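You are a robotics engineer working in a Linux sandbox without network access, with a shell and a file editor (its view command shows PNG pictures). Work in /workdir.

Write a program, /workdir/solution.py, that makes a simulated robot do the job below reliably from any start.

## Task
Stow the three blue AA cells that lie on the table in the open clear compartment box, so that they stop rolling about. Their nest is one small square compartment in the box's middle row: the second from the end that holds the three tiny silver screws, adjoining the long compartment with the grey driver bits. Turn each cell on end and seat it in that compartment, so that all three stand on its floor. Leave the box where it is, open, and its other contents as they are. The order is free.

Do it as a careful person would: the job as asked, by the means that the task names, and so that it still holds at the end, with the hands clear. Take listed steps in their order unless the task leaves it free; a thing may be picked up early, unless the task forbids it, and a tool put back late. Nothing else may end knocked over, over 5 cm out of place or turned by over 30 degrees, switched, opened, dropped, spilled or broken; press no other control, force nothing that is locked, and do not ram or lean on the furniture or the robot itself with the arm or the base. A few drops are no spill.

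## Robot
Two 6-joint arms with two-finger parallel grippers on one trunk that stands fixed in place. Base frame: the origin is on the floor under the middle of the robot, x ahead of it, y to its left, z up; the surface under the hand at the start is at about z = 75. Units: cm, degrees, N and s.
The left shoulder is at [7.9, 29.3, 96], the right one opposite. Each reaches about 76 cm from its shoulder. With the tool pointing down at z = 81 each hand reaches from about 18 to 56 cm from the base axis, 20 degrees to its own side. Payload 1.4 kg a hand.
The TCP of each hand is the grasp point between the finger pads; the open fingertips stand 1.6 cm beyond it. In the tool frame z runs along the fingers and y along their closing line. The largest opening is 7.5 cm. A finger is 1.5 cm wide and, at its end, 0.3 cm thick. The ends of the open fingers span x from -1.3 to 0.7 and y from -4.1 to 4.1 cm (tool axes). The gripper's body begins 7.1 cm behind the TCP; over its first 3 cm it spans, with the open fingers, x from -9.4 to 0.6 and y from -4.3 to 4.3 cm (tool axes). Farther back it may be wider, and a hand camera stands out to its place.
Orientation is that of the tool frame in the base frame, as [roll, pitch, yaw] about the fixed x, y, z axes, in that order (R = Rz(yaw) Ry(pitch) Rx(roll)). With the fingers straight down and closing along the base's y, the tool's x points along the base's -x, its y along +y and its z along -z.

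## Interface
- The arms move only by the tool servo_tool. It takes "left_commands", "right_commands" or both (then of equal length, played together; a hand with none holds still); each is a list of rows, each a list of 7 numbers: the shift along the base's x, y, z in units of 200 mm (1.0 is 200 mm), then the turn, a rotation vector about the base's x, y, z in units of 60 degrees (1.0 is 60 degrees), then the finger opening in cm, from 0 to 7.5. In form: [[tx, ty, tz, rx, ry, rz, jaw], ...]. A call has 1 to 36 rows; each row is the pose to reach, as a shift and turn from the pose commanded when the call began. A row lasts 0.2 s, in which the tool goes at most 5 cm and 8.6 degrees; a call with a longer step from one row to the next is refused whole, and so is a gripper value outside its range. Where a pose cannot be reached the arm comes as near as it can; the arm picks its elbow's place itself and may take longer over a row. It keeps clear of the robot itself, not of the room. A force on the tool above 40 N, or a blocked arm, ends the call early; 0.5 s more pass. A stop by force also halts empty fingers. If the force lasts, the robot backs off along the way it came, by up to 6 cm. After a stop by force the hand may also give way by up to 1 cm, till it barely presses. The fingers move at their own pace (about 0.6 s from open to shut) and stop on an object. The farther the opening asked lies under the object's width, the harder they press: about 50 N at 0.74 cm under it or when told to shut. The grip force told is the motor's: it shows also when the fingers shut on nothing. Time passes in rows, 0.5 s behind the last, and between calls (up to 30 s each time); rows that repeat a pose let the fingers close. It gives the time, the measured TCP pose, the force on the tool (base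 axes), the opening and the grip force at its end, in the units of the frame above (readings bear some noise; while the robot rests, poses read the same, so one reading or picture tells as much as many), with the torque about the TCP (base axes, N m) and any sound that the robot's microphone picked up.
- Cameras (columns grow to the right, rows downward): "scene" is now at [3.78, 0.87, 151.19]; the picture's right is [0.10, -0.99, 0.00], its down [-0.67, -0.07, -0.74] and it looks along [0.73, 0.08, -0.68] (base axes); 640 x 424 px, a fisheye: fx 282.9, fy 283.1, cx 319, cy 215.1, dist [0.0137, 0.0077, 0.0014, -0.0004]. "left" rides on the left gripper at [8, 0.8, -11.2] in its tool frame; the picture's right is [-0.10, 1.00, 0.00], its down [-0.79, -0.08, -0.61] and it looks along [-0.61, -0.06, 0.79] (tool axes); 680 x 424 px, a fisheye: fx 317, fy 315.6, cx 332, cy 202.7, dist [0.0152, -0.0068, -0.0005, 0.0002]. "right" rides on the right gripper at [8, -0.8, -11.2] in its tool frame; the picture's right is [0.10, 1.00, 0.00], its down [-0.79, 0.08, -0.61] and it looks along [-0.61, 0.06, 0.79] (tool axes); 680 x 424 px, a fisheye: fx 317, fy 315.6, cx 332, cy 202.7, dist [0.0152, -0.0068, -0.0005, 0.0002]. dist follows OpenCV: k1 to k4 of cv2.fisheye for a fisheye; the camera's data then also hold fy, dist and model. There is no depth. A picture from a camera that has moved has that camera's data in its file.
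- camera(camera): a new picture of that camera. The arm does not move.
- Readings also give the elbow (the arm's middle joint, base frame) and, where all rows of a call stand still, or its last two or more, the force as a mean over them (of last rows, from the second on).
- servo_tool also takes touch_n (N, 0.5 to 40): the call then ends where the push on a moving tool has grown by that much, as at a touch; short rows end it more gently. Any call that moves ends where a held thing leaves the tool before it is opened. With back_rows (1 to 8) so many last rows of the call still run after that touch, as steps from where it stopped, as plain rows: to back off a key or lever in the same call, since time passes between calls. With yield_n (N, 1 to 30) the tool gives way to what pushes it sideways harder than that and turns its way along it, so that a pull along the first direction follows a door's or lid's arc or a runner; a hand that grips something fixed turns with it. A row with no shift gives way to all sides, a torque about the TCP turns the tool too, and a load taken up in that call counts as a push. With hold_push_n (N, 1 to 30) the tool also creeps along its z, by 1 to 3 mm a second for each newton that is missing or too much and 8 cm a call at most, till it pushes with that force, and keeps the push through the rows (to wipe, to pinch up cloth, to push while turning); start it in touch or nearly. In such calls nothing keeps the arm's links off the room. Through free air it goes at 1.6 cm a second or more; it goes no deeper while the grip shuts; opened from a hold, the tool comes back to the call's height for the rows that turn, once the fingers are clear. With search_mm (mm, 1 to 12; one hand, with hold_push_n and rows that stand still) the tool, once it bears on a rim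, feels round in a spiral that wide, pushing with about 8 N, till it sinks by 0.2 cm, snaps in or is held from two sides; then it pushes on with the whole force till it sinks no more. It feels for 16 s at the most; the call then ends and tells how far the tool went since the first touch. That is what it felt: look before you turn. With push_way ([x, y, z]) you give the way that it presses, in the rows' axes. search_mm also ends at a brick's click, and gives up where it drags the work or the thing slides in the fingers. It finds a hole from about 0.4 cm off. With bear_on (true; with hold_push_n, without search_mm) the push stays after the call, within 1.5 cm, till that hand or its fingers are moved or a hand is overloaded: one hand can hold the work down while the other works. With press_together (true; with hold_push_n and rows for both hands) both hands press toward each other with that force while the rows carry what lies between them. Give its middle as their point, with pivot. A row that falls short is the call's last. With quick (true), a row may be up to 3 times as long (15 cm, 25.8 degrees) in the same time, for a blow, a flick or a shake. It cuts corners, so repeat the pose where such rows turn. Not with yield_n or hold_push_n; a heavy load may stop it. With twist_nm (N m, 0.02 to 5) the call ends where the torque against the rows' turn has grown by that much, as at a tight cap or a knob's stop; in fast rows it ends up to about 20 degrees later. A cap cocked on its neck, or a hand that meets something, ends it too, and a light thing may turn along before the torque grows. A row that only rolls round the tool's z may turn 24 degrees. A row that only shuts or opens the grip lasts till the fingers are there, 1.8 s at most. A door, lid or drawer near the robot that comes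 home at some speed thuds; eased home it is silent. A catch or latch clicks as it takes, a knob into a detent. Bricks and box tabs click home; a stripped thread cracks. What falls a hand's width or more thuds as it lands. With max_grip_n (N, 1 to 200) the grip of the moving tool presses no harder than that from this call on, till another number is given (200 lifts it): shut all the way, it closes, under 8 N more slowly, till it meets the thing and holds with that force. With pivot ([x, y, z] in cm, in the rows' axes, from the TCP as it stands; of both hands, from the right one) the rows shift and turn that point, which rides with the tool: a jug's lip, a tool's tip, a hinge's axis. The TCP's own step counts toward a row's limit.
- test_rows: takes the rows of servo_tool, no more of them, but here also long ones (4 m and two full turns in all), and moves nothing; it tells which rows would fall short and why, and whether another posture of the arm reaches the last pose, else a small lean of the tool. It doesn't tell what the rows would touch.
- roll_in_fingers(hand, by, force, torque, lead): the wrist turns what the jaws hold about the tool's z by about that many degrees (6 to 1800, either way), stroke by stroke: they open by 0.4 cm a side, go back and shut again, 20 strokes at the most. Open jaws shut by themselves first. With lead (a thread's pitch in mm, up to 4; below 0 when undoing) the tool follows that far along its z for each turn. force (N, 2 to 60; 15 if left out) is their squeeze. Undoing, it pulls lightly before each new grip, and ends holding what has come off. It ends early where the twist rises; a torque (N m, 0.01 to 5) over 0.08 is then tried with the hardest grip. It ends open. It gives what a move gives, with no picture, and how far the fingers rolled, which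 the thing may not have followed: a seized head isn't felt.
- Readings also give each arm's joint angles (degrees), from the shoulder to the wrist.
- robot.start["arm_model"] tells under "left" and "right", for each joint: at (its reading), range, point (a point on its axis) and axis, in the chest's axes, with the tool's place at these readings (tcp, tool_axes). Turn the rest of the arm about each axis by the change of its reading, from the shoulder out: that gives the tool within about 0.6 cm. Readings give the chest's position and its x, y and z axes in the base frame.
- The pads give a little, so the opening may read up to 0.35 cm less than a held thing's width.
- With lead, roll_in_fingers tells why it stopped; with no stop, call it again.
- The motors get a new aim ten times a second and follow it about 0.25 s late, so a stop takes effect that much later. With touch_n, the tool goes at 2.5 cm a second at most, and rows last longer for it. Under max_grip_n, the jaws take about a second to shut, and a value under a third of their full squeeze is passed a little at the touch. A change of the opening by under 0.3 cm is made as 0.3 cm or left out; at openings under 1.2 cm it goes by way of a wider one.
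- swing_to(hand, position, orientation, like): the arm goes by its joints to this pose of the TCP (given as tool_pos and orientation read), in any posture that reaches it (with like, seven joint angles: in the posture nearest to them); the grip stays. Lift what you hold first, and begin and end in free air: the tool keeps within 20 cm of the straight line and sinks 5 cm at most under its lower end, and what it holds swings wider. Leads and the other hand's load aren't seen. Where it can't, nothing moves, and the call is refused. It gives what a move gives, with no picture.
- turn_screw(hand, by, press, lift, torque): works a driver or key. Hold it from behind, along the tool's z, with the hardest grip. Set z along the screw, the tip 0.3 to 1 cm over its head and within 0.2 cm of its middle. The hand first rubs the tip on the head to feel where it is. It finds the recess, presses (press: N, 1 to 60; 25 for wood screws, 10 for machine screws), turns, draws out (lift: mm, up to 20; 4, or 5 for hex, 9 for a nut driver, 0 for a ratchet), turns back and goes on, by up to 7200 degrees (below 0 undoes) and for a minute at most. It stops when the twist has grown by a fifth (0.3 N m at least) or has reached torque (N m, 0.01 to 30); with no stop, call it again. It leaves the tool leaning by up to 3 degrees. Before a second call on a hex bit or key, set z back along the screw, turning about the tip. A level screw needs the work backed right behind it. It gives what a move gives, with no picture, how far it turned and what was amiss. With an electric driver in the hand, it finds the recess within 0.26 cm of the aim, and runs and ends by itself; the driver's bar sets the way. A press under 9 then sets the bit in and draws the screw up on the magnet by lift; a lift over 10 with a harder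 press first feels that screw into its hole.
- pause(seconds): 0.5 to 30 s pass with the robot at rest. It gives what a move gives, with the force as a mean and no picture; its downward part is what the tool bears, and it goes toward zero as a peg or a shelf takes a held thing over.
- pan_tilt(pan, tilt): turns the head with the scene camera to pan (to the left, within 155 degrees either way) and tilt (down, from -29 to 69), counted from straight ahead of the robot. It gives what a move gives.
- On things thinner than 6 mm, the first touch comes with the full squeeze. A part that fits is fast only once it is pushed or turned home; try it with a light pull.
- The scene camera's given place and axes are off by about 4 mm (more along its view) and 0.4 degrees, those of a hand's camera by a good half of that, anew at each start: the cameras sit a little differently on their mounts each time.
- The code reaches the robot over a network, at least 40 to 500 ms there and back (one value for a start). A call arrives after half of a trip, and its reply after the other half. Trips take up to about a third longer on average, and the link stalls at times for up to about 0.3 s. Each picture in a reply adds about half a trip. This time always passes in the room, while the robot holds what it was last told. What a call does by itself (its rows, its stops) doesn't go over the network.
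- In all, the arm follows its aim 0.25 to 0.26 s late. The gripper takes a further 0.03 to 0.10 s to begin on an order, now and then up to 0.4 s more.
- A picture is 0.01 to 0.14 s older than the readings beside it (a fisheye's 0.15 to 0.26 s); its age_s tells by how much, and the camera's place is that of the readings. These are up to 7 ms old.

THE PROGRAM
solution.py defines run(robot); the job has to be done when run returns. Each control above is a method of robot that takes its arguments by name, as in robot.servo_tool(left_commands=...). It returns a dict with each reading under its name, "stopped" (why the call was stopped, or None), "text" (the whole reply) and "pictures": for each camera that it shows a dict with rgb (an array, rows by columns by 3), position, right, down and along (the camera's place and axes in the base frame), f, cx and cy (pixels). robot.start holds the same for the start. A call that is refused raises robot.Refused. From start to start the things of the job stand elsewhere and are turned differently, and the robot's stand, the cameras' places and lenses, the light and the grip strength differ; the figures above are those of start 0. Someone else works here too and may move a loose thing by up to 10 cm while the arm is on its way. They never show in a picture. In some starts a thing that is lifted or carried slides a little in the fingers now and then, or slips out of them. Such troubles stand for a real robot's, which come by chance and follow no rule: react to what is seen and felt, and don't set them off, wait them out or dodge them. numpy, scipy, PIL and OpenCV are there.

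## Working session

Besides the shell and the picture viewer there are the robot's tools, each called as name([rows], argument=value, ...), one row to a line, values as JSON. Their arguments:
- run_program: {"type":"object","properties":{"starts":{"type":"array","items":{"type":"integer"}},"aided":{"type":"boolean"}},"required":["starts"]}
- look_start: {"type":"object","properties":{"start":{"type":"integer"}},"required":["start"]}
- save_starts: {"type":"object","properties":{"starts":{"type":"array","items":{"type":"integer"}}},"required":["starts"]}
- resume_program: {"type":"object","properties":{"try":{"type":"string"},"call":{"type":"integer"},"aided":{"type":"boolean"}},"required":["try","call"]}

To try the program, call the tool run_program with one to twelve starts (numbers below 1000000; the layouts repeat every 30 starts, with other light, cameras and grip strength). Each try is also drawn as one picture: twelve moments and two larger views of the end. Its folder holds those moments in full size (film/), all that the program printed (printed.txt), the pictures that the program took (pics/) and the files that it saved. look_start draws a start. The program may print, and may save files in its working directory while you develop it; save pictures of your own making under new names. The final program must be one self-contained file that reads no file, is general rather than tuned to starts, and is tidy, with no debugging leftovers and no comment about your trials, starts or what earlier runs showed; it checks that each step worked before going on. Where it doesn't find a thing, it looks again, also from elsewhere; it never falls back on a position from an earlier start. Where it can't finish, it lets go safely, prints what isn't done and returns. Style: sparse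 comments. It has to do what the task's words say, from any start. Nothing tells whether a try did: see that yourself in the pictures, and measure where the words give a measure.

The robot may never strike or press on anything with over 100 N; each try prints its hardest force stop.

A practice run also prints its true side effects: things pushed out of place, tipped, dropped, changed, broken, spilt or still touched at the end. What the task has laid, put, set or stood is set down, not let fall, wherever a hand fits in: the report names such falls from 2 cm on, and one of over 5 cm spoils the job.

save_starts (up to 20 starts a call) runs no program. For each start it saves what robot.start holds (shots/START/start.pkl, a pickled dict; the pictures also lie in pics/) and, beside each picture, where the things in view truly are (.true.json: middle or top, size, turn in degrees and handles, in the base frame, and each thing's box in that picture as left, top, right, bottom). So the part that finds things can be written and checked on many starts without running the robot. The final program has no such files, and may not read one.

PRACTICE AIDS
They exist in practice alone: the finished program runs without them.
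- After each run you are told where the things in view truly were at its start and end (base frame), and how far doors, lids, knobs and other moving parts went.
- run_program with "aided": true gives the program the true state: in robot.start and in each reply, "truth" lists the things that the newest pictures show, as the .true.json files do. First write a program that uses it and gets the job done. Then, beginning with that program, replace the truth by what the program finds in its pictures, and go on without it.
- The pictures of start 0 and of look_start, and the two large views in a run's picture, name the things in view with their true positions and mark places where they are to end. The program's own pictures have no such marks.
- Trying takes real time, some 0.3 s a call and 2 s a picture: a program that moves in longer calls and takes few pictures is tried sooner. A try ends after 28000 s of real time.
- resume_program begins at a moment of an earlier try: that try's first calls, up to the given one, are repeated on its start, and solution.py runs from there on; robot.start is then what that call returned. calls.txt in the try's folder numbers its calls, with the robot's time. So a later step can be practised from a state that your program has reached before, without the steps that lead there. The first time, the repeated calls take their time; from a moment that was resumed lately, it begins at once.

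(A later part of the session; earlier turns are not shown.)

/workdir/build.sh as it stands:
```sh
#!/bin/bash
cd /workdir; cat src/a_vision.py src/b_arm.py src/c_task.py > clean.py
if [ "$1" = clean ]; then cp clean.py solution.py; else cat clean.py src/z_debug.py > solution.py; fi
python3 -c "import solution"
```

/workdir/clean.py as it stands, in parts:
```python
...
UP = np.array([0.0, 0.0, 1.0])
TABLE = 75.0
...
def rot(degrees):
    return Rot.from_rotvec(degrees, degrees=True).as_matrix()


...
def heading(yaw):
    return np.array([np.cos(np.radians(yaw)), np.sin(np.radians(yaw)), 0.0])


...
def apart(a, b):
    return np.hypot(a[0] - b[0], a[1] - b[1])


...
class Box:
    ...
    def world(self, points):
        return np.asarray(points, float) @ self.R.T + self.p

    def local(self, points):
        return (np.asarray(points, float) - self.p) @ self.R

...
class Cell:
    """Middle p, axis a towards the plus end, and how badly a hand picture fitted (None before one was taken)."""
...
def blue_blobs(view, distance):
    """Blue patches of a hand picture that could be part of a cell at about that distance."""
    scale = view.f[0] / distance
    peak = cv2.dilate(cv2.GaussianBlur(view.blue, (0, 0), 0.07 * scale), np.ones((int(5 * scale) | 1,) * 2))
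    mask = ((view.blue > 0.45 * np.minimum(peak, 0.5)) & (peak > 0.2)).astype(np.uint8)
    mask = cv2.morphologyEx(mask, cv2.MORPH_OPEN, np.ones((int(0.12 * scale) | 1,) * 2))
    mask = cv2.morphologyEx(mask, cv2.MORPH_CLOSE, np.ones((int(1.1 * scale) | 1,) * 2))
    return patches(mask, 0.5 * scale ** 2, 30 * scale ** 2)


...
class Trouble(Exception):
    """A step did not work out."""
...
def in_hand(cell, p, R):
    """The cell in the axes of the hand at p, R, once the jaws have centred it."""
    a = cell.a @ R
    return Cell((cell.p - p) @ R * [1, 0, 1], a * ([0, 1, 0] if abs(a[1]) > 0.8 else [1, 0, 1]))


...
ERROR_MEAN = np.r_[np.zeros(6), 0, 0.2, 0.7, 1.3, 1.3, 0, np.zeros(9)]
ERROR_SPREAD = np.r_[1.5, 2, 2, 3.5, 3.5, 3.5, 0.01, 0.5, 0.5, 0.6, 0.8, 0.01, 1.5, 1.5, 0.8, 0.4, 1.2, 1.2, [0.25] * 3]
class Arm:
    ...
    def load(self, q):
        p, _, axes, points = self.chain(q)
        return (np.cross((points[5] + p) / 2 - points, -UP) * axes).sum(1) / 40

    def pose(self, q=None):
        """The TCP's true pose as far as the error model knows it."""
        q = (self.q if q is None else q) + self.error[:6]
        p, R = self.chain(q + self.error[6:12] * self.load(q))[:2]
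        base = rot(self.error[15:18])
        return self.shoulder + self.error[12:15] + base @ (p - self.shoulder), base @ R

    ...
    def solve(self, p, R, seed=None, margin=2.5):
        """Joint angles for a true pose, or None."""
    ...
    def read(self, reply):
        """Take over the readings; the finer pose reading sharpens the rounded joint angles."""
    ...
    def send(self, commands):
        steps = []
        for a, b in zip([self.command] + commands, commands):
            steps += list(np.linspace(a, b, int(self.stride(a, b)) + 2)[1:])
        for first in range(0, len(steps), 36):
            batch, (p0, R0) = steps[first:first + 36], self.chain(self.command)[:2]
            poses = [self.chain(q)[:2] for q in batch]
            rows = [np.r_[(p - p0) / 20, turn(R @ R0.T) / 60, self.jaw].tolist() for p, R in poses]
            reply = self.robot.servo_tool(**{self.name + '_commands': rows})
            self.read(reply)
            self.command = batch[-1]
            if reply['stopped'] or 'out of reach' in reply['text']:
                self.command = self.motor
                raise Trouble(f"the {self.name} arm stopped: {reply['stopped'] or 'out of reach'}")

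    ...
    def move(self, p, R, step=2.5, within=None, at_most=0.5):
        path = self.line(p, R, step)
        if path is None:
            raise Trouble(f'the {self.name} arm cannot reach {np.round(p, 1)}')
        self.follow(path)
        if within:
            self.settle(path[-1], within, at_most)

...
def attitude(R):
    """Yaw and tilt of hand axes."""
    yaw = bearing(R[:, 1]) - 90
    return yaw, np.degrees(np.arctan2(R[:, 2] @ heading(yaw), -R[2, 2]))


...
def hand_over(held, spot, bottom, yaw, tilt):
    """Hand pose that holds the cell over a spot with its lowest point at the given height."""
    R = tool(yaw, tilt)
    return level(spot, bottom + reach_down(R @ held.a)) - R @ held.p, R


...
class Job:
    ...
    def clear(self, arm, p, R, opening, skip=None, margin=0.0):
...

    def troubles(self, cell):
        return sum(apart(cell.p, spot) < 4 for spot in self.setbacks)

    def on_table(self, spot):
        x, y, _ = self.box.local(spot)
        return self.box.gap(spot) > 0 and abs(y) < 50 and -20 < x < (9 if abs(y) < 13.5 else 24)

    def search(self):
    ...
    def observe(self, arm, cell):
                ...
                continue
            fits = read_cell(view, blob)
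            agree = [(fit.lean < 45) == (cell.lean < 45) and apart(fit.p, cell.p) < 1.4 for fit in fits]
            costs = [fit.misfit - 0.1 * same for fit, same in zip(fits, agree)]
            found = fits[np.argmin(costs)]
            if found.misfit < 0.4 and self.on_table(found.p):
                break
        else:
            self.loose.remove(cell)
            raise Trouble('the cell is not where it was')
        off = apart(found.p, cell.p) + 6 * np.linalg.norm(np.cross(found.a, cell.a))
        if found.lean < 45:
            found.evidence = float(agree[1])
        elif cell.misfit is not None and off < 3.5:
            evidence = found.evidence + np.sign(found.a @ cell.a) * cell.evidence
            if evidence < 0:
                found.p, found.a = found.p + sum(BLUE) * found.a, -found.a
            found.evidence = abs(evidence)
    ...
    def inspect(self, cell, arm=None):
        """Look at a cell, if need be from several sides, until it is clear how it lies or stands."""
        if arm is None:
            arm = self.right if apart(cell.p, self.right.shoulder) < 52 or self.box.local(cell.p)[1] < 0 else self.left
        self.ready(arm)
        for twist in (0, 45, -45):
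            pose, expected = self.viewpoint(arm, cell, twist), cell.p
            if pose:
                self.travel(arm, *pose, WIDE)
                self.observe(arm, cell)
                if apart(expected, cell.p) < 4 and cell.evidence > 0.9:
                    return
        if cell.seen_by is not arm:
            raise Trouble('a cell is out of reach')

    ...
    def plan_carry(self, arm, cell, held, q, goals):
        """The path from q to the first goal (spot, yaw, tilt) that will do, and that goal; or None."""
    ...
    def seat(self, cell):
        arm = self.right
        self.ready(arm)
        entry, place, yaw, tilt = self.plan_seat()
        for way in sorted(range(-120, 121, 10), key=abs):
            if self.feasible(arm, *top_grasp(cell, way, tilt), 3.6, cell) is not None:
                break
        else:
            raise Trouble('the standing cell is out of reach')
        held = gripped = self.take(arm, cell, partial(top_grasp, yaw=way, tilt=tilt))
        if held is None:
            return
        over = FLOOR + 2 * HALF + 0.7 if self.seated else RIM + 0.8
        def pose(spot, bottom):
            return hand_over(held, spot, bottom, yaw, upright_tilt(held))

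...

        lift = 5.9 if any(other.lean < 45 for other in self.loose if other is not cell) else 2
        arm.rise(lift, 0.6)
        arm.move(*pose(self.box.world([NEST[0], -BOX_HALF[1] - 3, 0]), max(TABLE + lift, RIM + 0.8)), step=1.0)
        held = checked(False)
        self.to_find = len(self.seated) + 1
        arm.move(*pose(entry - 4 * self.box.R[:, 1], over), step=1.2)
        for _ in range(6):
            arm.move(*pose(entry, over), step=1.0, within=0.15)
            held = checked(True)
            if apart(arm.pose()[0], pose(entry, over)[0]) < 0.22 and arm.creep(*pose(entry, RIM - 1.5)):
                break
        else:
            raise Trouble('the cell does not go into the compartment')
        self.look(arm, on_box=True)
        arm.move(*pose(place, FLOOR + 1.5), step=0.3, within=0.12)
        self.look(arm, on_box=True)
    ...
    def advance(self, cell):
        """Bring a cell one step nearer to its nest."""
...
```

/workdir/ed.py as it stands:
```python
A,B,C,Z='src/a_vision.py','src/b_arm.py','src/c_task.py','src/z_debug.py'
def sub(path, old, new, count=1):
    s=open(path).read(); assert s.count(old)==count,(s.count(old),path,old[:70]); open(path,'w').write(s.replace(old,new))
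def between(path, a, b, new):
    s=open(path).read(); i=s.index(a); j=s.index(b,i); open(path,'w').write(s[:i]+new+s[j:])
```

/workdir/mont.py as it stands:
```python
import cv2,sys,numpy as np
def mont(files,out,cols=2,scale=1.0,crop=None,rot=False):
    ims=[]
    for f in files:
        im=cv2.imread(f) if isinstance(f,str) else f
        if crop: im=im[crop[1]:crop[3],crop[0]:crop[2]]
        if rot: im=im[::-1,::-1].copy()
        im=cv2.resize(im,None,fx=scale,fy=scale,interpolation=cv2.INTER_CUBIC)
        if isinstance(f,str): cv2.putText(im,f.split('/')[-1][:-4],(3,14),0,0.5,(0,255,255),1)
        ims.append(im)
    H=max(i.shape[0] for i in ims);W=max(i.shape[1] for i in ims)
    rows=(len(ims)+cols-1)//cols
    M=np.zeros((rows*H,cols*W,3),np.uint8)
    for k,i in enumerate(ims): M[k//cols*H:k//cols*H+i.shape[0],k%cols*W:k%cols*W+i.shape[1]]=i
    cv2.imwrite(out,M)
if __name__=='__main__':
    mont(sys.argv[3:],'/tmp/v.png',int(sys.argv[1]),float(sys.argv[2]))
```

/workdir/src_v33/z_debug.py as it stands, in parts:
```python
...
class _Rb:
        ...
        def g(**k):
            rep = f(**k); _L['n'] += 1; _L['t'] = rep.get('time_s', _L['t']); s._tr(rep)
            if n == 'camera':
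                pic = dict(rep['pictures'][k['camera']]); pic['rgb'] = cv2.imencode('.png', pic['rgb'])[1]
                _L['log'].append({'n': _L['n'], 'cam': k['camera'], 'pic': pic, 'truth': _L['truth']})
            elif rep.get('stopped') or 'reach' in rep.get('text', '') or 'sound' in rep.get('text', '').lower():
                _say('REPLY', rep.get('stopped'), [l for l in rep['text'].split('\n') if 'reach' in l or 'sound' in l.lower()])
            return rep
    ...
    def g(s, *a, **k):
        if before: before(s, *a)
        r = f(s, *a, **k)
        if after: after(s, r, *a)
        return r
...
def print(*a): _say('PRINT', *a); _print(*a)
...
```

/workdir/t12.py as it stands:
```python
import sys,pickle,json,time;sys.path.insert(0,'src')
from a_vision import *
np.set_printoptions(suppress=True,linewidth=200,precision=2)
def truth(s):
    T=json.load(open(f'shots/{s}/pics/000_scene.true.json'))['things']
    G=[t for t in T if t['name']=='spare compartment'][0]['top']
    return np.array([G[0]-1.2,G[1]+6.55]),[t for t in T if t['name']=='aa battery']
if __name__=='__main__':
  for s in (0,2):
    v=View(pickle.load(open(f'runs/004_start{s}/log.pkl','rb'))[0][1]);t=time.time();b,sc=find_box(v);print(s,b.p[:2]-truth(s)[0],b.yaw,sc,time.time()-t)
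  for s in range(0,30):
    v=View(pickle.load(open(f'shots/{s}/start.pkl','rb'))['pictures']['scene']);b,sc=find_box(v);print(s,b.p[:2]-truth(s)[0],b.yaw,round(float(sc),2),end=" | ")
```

View /tmp/v.png

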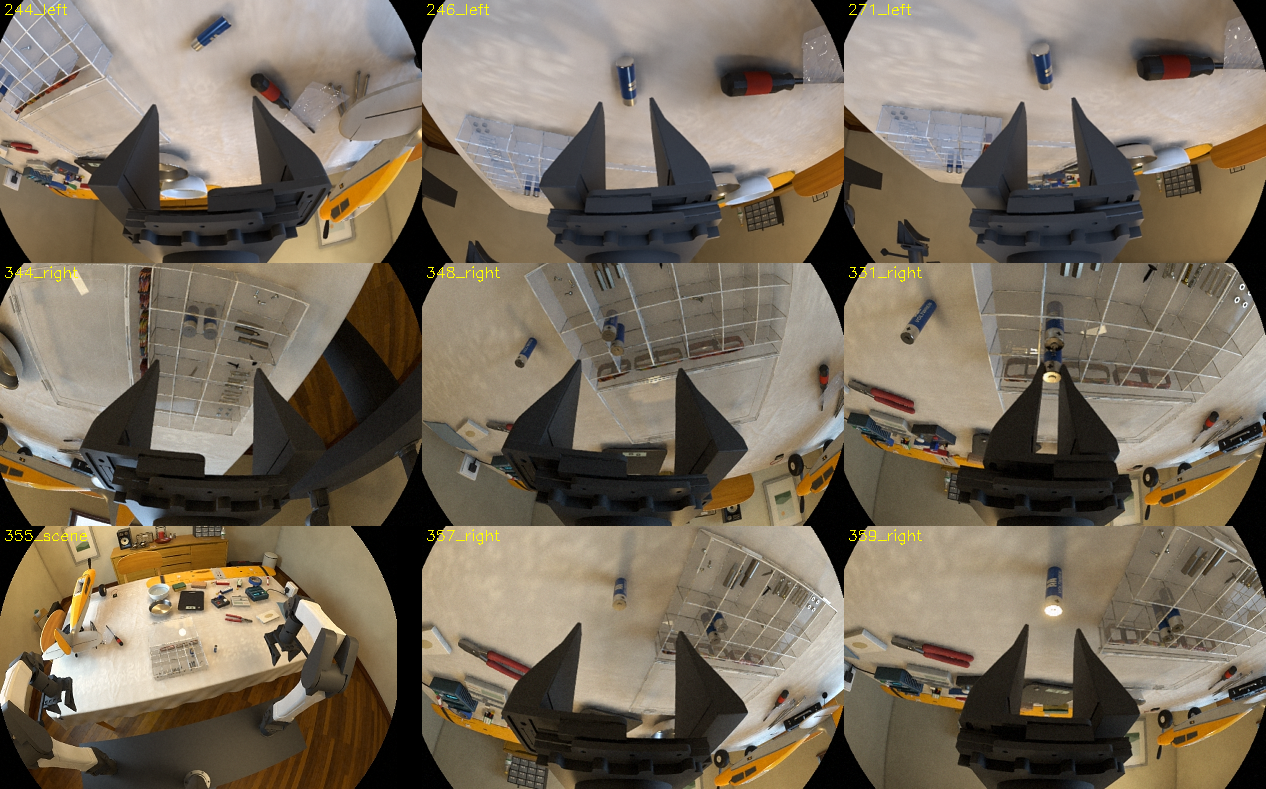

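```bash
cd /workdir && e=runs/038_start1048/pics; python3 mont.py 3 0.62 $e/210_right.png $e/221_right.png $e/225_right.png; sed -n '182,217p' runs/038_start1048/calls.txt | sed 's/servo_tool/sv/' | tr '\n' ';'; echo; for n in 221 225; do cut -c1-160 $e/${n}_right.json; echo; done; cat t16.py
```

```text
182 370.2 s sv;183 371.9 s sv;184 373.8 s sv;185 374.2 s camera;186 376.7 s sv;187 378.8 s sv;188 380.0 s sv;189 380.3 s camera;190 381.8 s sv;191 382.9 s sv;192 383.9 s sv;193 385.0 s sv;194 386.1 s sv;195 390.4 s sv;196 391.8 s sv;197 392.9 s sv;198 393.9 s sv;199 395.0 s sv;200 396.2 s sv;201 397.6 s sv;202 398.7 s sv;203 400.2 s sv;204 402.4 s sv;205 403.8 s sv;206 407.1 s sv;207 408.2 s swing_to;208 413.1 s sv;209 413.4 s camera;210 417.6 s sv;211 417.9 s camera;212 421.9 s sv;213 422.3 s camera;214 427.0 s sv;215 431.1 s sv;216 432.2 s swing_to;217 433.8 s pan_tilt;
{"position": [41.11, -21.39, 92.93], "right": [-0.117, 0.9889, -0.0909], "down": [0.4707, 0.1358, 0.8718], "along": [0.8746, 0.0592, -0.4813], "f": 317.0, "cx":

{"position": [41.61, -11.12, 94.37], "right": [-0.1147, 0.9913, -0.0644], "down": [0.4889, 0.1128, 0.865], "along": [0.8648, 0.0677, -0.4976], "f": 317.0, "cx":

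# offline planning test on all layouts
import pickle,time,sys
exec(open('clean.py').read())
from t12 import truth
np.set_printoptions(suppress=True,linewidth=200,precision=1)
class Rb: pass
for s in range(30):
    rb=Rb();rb.start=pickle.load(open(f'shots/{s}/start.pkl','rb'));B,T=truth(s);job=Job(rb);job.box=Box(*B,0)
    job.loose=sorted([Cell(t['centre'],-heading(t['yaw'])) for t in T],key=lambda cell: apart(cell.p, job.box.world([-12, -20, 0])))
    job.ready=lambda a:0;out=[];t=time.time()
    job.inspect=lambda c,a=None:setattr(c,'seen_by',job.right)
    job.take=lambda arm,c,g,h:(setattr(job,'q',arm.solve(*g(c))) or out.append('%s t%.0f%s'%(arm.name[0],attitude(g(c)[1])[1],'' if h>3 else 'n')),in_hand(c,*g(c)))[1]
    def sd(arm,c,held,goals):
        spot,yaw,tilt=job.plan_carry(arm,c,held,job.q,goals)[1]
        p,R=hand_over(held,spot,TABLE,yaw,tilt);c.p,c.a=p+R@held.p,R@held.a;out.append('>%s%.0f'%(job.box.local(spot)[:2].round().astype(int),yaw))
    job.set_down=sd
    while job.loose:
        c=job.loose[0]
        try:
            for k in range(4):
                if c.lean<45: break
                job.advance(c)
            e,p,yaw,tilt=job.plan_seat();ok=job.feasible(job.right,*top_grasp(c,yaw,tilt),3.6,c) is not None
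            out.append('seat %d/%d%s |'%(yaw,tilt,'' if ok else ' BAD'));job.seated.append(Cell(p))
        except Trouble as e: out.append('FAIL '+str(e)+' |')
        job.loose.pop(0)
    print(s,'%.0fs'%(time.time()-t),' '.join(out))
```

View /tmp/v.png

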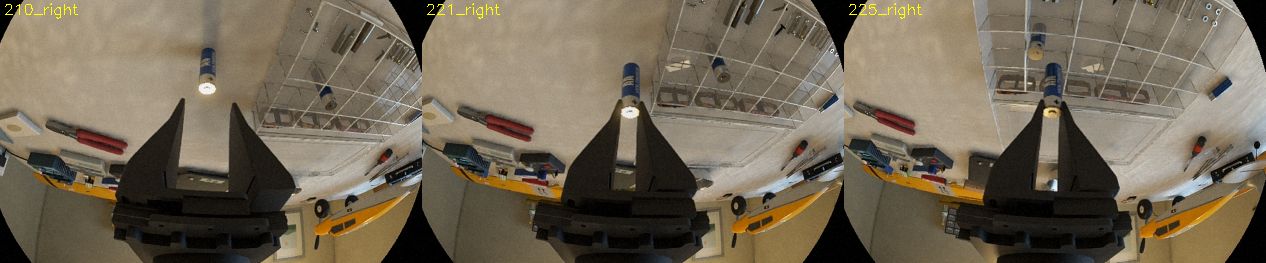

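```bash
cd /workdir && python3 - <<'E'
from ed import *
sub(A,"(peak > 0.2)","(peak > 0.16)")
sub(C,"""            self.loose.remove(cell)
            raise Trouble('the cell is not where it was')""","""            raise Trouble('the cell is not where it was')""")
sub(C,"""    def troubles(self, cell):
        return sum(apart(cell.p, spot) < 4 for spot in self.setbacks)
""","""    def troubles(self, cell):
        return sum(apart(cell.p, spot) < 4 for spot in self.setbacks)

    def detour(self, cell):
        \"\"\"Degrees by which to come at a cell differently after trouble with it.\"\"\"
        return (0, 30, -20, 55)[self.troubles(cell) % 4]
""")
sub(C,"""        for twist in (0, 45, -45):
            pose, expected""","""        for twist in self.detour(cell) + np.array([0, 45, -45]):
            pose, expected""")
sub(C,"sorted(range(-120, 121, 10), key=abs)","sorted(range(-120, 121, 10), key=lambda way: abs(way - self.detour(cell)))")
sub(C,"arm.move(*pose(entry, over), step=1.0, within=0.15)","arm.move(*pose(entry, over), step=1.0, within=0.15, at_most=0.9)")
E
./build.sh; awk 'length>120' clean.py
cat > t48.py <<'E'
# carry plans after the cell's estimate has shifted
import pickle,time,sys
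exec(open('clean.py').read())
from t12 import truth
from multiprocessing import Pool
class Rb: pass
def one(k):
    s=k%30;rng=np.random.default_rng(k);out=[];n=[0]
    rb=Rb();rb.start=pickle.load(open(f'shots/{s}/start.pkl','rb'));B,T=truth(s);job=Job(rb);job.box=Box(*B,0)
    for arm in job.arms: arm.error=ERROR_MEAN+ERROR_SPREAD*rng.normal(size=21)*0.5
    job.loose=sorted([Cell(t['centre'],-heading(t['yaw'])) for t in T],key=lambda cell: apart(cell.p, job.box.world([-12, -20, 0])))
    job.ready=lambda a:0;job.inspect=lambda c,a=None:setattr(c,'seen_by',job.right)
    def take(arm,c,g,h):
        c.p=c.p+rng.normal(size=3)*[.25,.25,0];c.a=rot(UP*rng.normal()*3)@c.a;job.q=arm.solve(*g(c));job.g=(arm.name,attitude(g(c)[1]));return in_hand(c,*g(c))
    job.take=take
    def sd(arm,c,held,goals):
        n[0]+=1;plan=job.plan_carry(arm,c,held,job.q,goals)
        if plan is None:
            out.append((s,job.box.local(c.p)[:2].round(1),job.g[0],np.round(job.g[1]),len(goals),job.q is not None and job.clear(arm,*hand_over(held,c.p,TABLE+2,*job.g[1]),1.5,c)));job.setbacks.append(c.p);return
        spot,yaw,tilt=plan[1];p,R=hand_over(held,spot,TABLE,yaw,tilt);c.p,c.a=p+R@held.p,R@held.a
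    job.set_down=sd
    while job.loose:
        c=job.loose[0]
        try:
            for k in range(8):
                if c.lean<45: break
                job.advance(c)
            else: out.append((s,'STUCK'))
        except Trouble as e: out.append((s,'FAIL',str(e)))
        job.loose.pop(0)
    return n[0],out
if __name__=='__main__':
    R=Pool(2).map(one,range(120),1);print(sum(r[0] for r in R),'carries')
    for o in sum([r[1] for r in R],[]): print(*o)
E
time OMP_NUM_THREADS=1 OPENBLAS_NUM_THREADS=1 python3 t48.py
```

```text
681 carries
14 [-12.7  32.8] right [20. 43.] 30 False
20 [  3.6 -24.9] right [-131.    0.] 54 False
21 [-13.5   4. ] right [27. 43.] 30 False
real	2m23.951s
user	4m44.474s
sys	0m0.548s
```

```bash
cd /workdir && ./build.sh && echo "Job.detour = lambda s, c: (30, -20, 55)[(len(s.seated) + int(s.box.p[0] / 5)) % 3]" >> solution.py && python3 -c "import solution"
```

```text
(no output)
```

run_program(starts=[1040,1048,1044], aided=true)

```text
start 1040: the program ran to its end; ended at 495 s after 286 calls; force stops 0; side effects: none; picture: runs/039_start1040/film.png
truly, at the start (base frame, cm): aa battery middle [43.8, 8.4, 75.7], turned 151.0 degrees; spare compartment top [47.9, -16.6, 75.2], turned 90.0 degrees; aa battery middle [50.3, -35.2, 75.7], turned -127.0 degrees; aa battery middle [38.0, 23.0, 75.7], turned -167.0 degrees; bit holder middle [40.9, -15.1, 75.6], turned 88.0 degrees; flat driver bit middle [42.1, -17.4, 75.5], turned -90.0 degrees; cross driver bit middle [42.1, -16.4, 75.5], turned -92.0 degrees; black screw middle [42.4, -10.7, 75.5], turned 83.0 degrees; steel bolt middle [40.8, -9.3, 75.4], turned 96.0 degrees; steel bolt middle [40.5, -8.9, 75.4], turned -83.0 degrees; steel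 bolt middle [40.7, -7.8, 75.4], turned 94.0 degrees; brass bolt middle [41.1, -7.2, 75.4], turned -88.0 degrees; steel bolt middle [40.8, -6.3, 75.4], turned 89.0 degrees; nylon wing screw middle [40.7, -2.2, 75.5], turned -90.0 degrees; compartment box middle [46.8, -10.0, 76.9], turned 90.0 degrees; nylon wing screw middle [40.5, -3.1, 75.5], turned 90.0 degrees
truly, at the end (base frame, cm): aa battery middle [48.9, -17.5, 77.7], turned 164.0 degrees; spare compartment top [48.0, -16.6, 75.2], turned 90.0 degrees; aa battery middle [47.0, -17.6, 77.7], turned 164.0 degrees; aa battery middle [47.6, -15.8, 77.7], turned -155.0 degrees; flat driver bit middle [42.1, -17.4, 75.5], turned -90.0 degrees; rudder middle [63.4, 50.7, 90.6], turned to 0.0 degrees (shut 0.0, open 25.0); cross driver bit middle [42.1, -16.4, 75.5], turned -92.0 degrees; bit holder middle [40.9, -15.1, 75.6], turned 88.0 degrees; elevator middle [64.1, 50.9, 84.2], turned to -0.0 degrees (shut 0.0, open 25.0); black screw middle [40.0, -12.2, 75.5], turned 44.0 degrees; servo lead hank middle [54.6, -20.2, 76.7], turned 90.0 degrees; black screw middle [42.5, -10.7, 75.5], turned 83.0 degrees; steel bolt middle [40.8, -9.3, 75.4], turned 96.0 degrees; steel bolt middle [40.5, -8.9, 75.4], turned -83.0 degrees; steel bolt middle [40.7, -7.8, 75.4], turned 94.0 degrees; compartment box middle [46.8, -10.0, 76.9], turned 90.0 degrees
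truly, parts that move: rudder turns from 0 (shut) to 25 (open) degrees: 0 at the start, 0 to 0 on the way, 0 at the end; elevator turns from 0 (shut) to 25 (open) degrees: -0 at the start, -0 to -0 on the way, -0 at the end
seated 3

start 1048: the program ran to its end; ended at 632 s after 323 calls; force stops 0; side effects: none; picture: runs/039_start1048/film.png
truly, at the start (base frame, cm): aa battery middle [55.6, 16.2, 75.7], turned 163.0 degrees; spare compartment top [52.9, -11.6, 75.2], turned 90.0 degrees; aa battery middle [45.4, -23.6, 75.7], turned -38.0 degrees; aa battery middle [49.1, 16.8, 75.7], turned -82.0 degrees; bit holder middle [45.9, -10.1, 75.6], turned 88.0 degrees; flat driver bit middle [47.1, -12.4, 75.5], turned -90.0 degrees; cross driver bit middle [47.1, -11.4, 75.5], turned -92.0 degrees; steel bolt middle [45.5, -3.9, 75.4], turned -83.0 degrees; nylon wing screw middle [45.5, 0.1, 75.5], turned 90.0 degrees; nylon wing screw middle [45.7, 1.0, 75.5], turned -90.0 degrees; nylon wing screw middle [45.5, 1.9, 75.5], turned 90.0 degrees; compartment box middle [51.8, -5.0, 76.9], turned 90.0 degrees; nylon wing screw middle [45.7, 2.8, 75.5], turned -90.0 degrees; servo lead hank middle [59.6, -15.2, 76.7], turned 90.0 degrees; servo lead hank middle [59.6, -8.9, 76.4], turned 90.0 degrees; servo lead hank middle [59.6, -1.0, 76.4], turned 90.0 degrees
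truly, at the end (base frame, cm): aa battery middle [52.9, -10.5, 77.7], turned 164.0 degrees; spare compartment top [52.9, -11.6, 75.2], turned 90.0 degrees; aa battery middle [52.1, -12.5, 77.7], turned 164.0 degrees; aa battery middle [54.0, -12.3, 77.7], turned 164.0 degrees; short screw middle [45.6, -16.8, 75.4], turned 141.0 degrees; short screw middle [47.7, -16.5, 75.4], turned -6.0 degrees; short screw middle [46.8, -15.6, 75.4], turned -82.0 degrees; flat driver bit middle [47.1, -12.4, 75.5], turned -90.0 degrees; cross driver bit middle [47.1, -11.4, 75.5], turned -92.0 degrees; bit holder middle [45.9, -10.1, 75.6], turned 88.0 degrees; hex nut middle [44.6, 6.6, 75.4], turned 130.0 degrees
truly, parts that move: rudder turns from 0 (shut) to 25 (open) degrees: 0 at the start, 0 to 0 on the way, 0 at the end; compartment box lid turns from 0 (shut) to 181 (open) degrees: 181 at the start, 181 to 181 on the way, 181 at the end
seated 3

start 1044: the program ran to its end; ended at 580 s after 275 calls; force stops 0; side effects: none; picture: runs/039_start1044/film.png
truly, at the start (base frame, cm): aa battery middle [46.4, 17.4, 75.7], turned 120.0 degrees; spare compartment top [42.9, -16.6, 75.2], turned 90.0 degrees; aa battery middle [37.9, -33.7, 75.7], turned -8.0 degrees; aa battery middle [28.2, 18.0, 75.7], turned -74.0 degrees; flat driver bit middle [37.1, -17.4, 75.5], turned -90.0 degrees; bit holder middle [35.9, -15.1, 75.6], turned 88.0 degrees; cross driver bit middle [37.1, -16.4, 75.5], turned -92.0 degrees; black screw middle [35.0, -12.2, 75.5], turned 44.0 degrees; black screw middle [37.4, -10.7, 75.5], turned 83.0 degrees; steel bolt middle [35.8, -9.3, 75.4], turned 96.0 degrees; steel bolt middle [35.5, -8.9, 75.4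], turned -83.0 degrees; compartment box middle [41.8, -10.0, 76.9], turned 90.0 degrees; steel bolt middle [35.7, -7.8, 75.4], turned 94.0 degrees; brass bolt middle [36.1, -7.2, 75.4], turned -88.0 degrees; steel bolt middle [35.8, -6.3, 75.4], turned 89.0 degrees; servo lead hank middle [49.6, -20.2, 76.7], turned 90.0 degrees
truly, at the end (base frame, cm): aa battery middle [42.9, -15.7, 77.7], turned -139.0 degrees; spare compartment top [43.0, -16.6, 75.2], turned 90.0 degrees; aa battery middle [41.9, -17.6, 77.7], turned 164.0 degrees; aa battery middle [43.9, -17.7, 77.7], turned 164.0 degrees; rudder middle [58.4, 50.7, 90.6], turned to 0.0 degrees (shut 0.0, open 25.0); elevator middle [59.1, 50.9, 84.2], turned to -0.0 degrees (shut 0.0, open 25.0); flat driver bit middle [37.1, -17.3, 75.5], turned -90.0 degrees; cross driver bit middle [37.1, -16.4, 75.5], turned -92.0 degrees; bit holder middle [36.0, -15.1, 75.7], turned 88.0 degrees; servo lead hank middle [49.6, -20.1, 76.7], turned 90.0 degrees; black screw middle [35.0, -12.2, 75.5], turned 44.0 degrees; pliers middle [60.8, -51.7, 75.8], turned -118.0 degrees; tail wheel middle [60.8, 50.6, 76.3], turned to -0.0 degrees (shut 0.0, open 360.0); black screw middle [37.5, -10.7, 75.5], turned 83.0 degrees; steel bolt middle [35.8, -9.3, 75.5], turned 96.0 degrees; steel bolt middle [35.5, -8.9, 75.5], turned -83.0 degrees
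truly, parts that move: rudder turns from 0 (shut) to 25 (open) degrees: 0 at the start, 0 to 0 on the way, 0 at the end; elevator turns from 0 (shut) to 25 (open) degrees: -0 at the start, -0 to -0 on the way, -0 at the end; tail wheel turns from 0 (shut) to 360 (open) degrees: -0 at the start, -0 to -0 on the way, -0 at the end
seated 3
```

```bash
cd /workdir && for d in runs/039_*; do echo == $d; grep -E "NOTE|PRINT|REPLY" $d/dbg.txt | cut -c1-150; grep -E "\] seated" $d/dbg.txt | grep -o "score [0-9.-]*" | tr '\n' ' '; echo; done
```

```text
== runs/039_start1040
score 0.36 score 0.34 score 0.36 score 0.30 score 0.34 score 0.26 
== runs/039_start1044
score 0.30 score 0.28 score 0.25 score 0.29 score 0.23 score 0.18 
== runs/039_start1048
score 0.32 score 0.29 score 0.37 score 0.28 score 0.26 score 0.25 
```

```bash
cd /workdir && ./build.sh clean && rm -rf src_v34 && cp -r src src_v34 && cp solution.py solution_v34_clean.py && awk 'length>120' solution.py; grep -n -E "_say|truth|Job.detour =" solution.py; wc -l solution.py
```

```text
1420 solution.py
```

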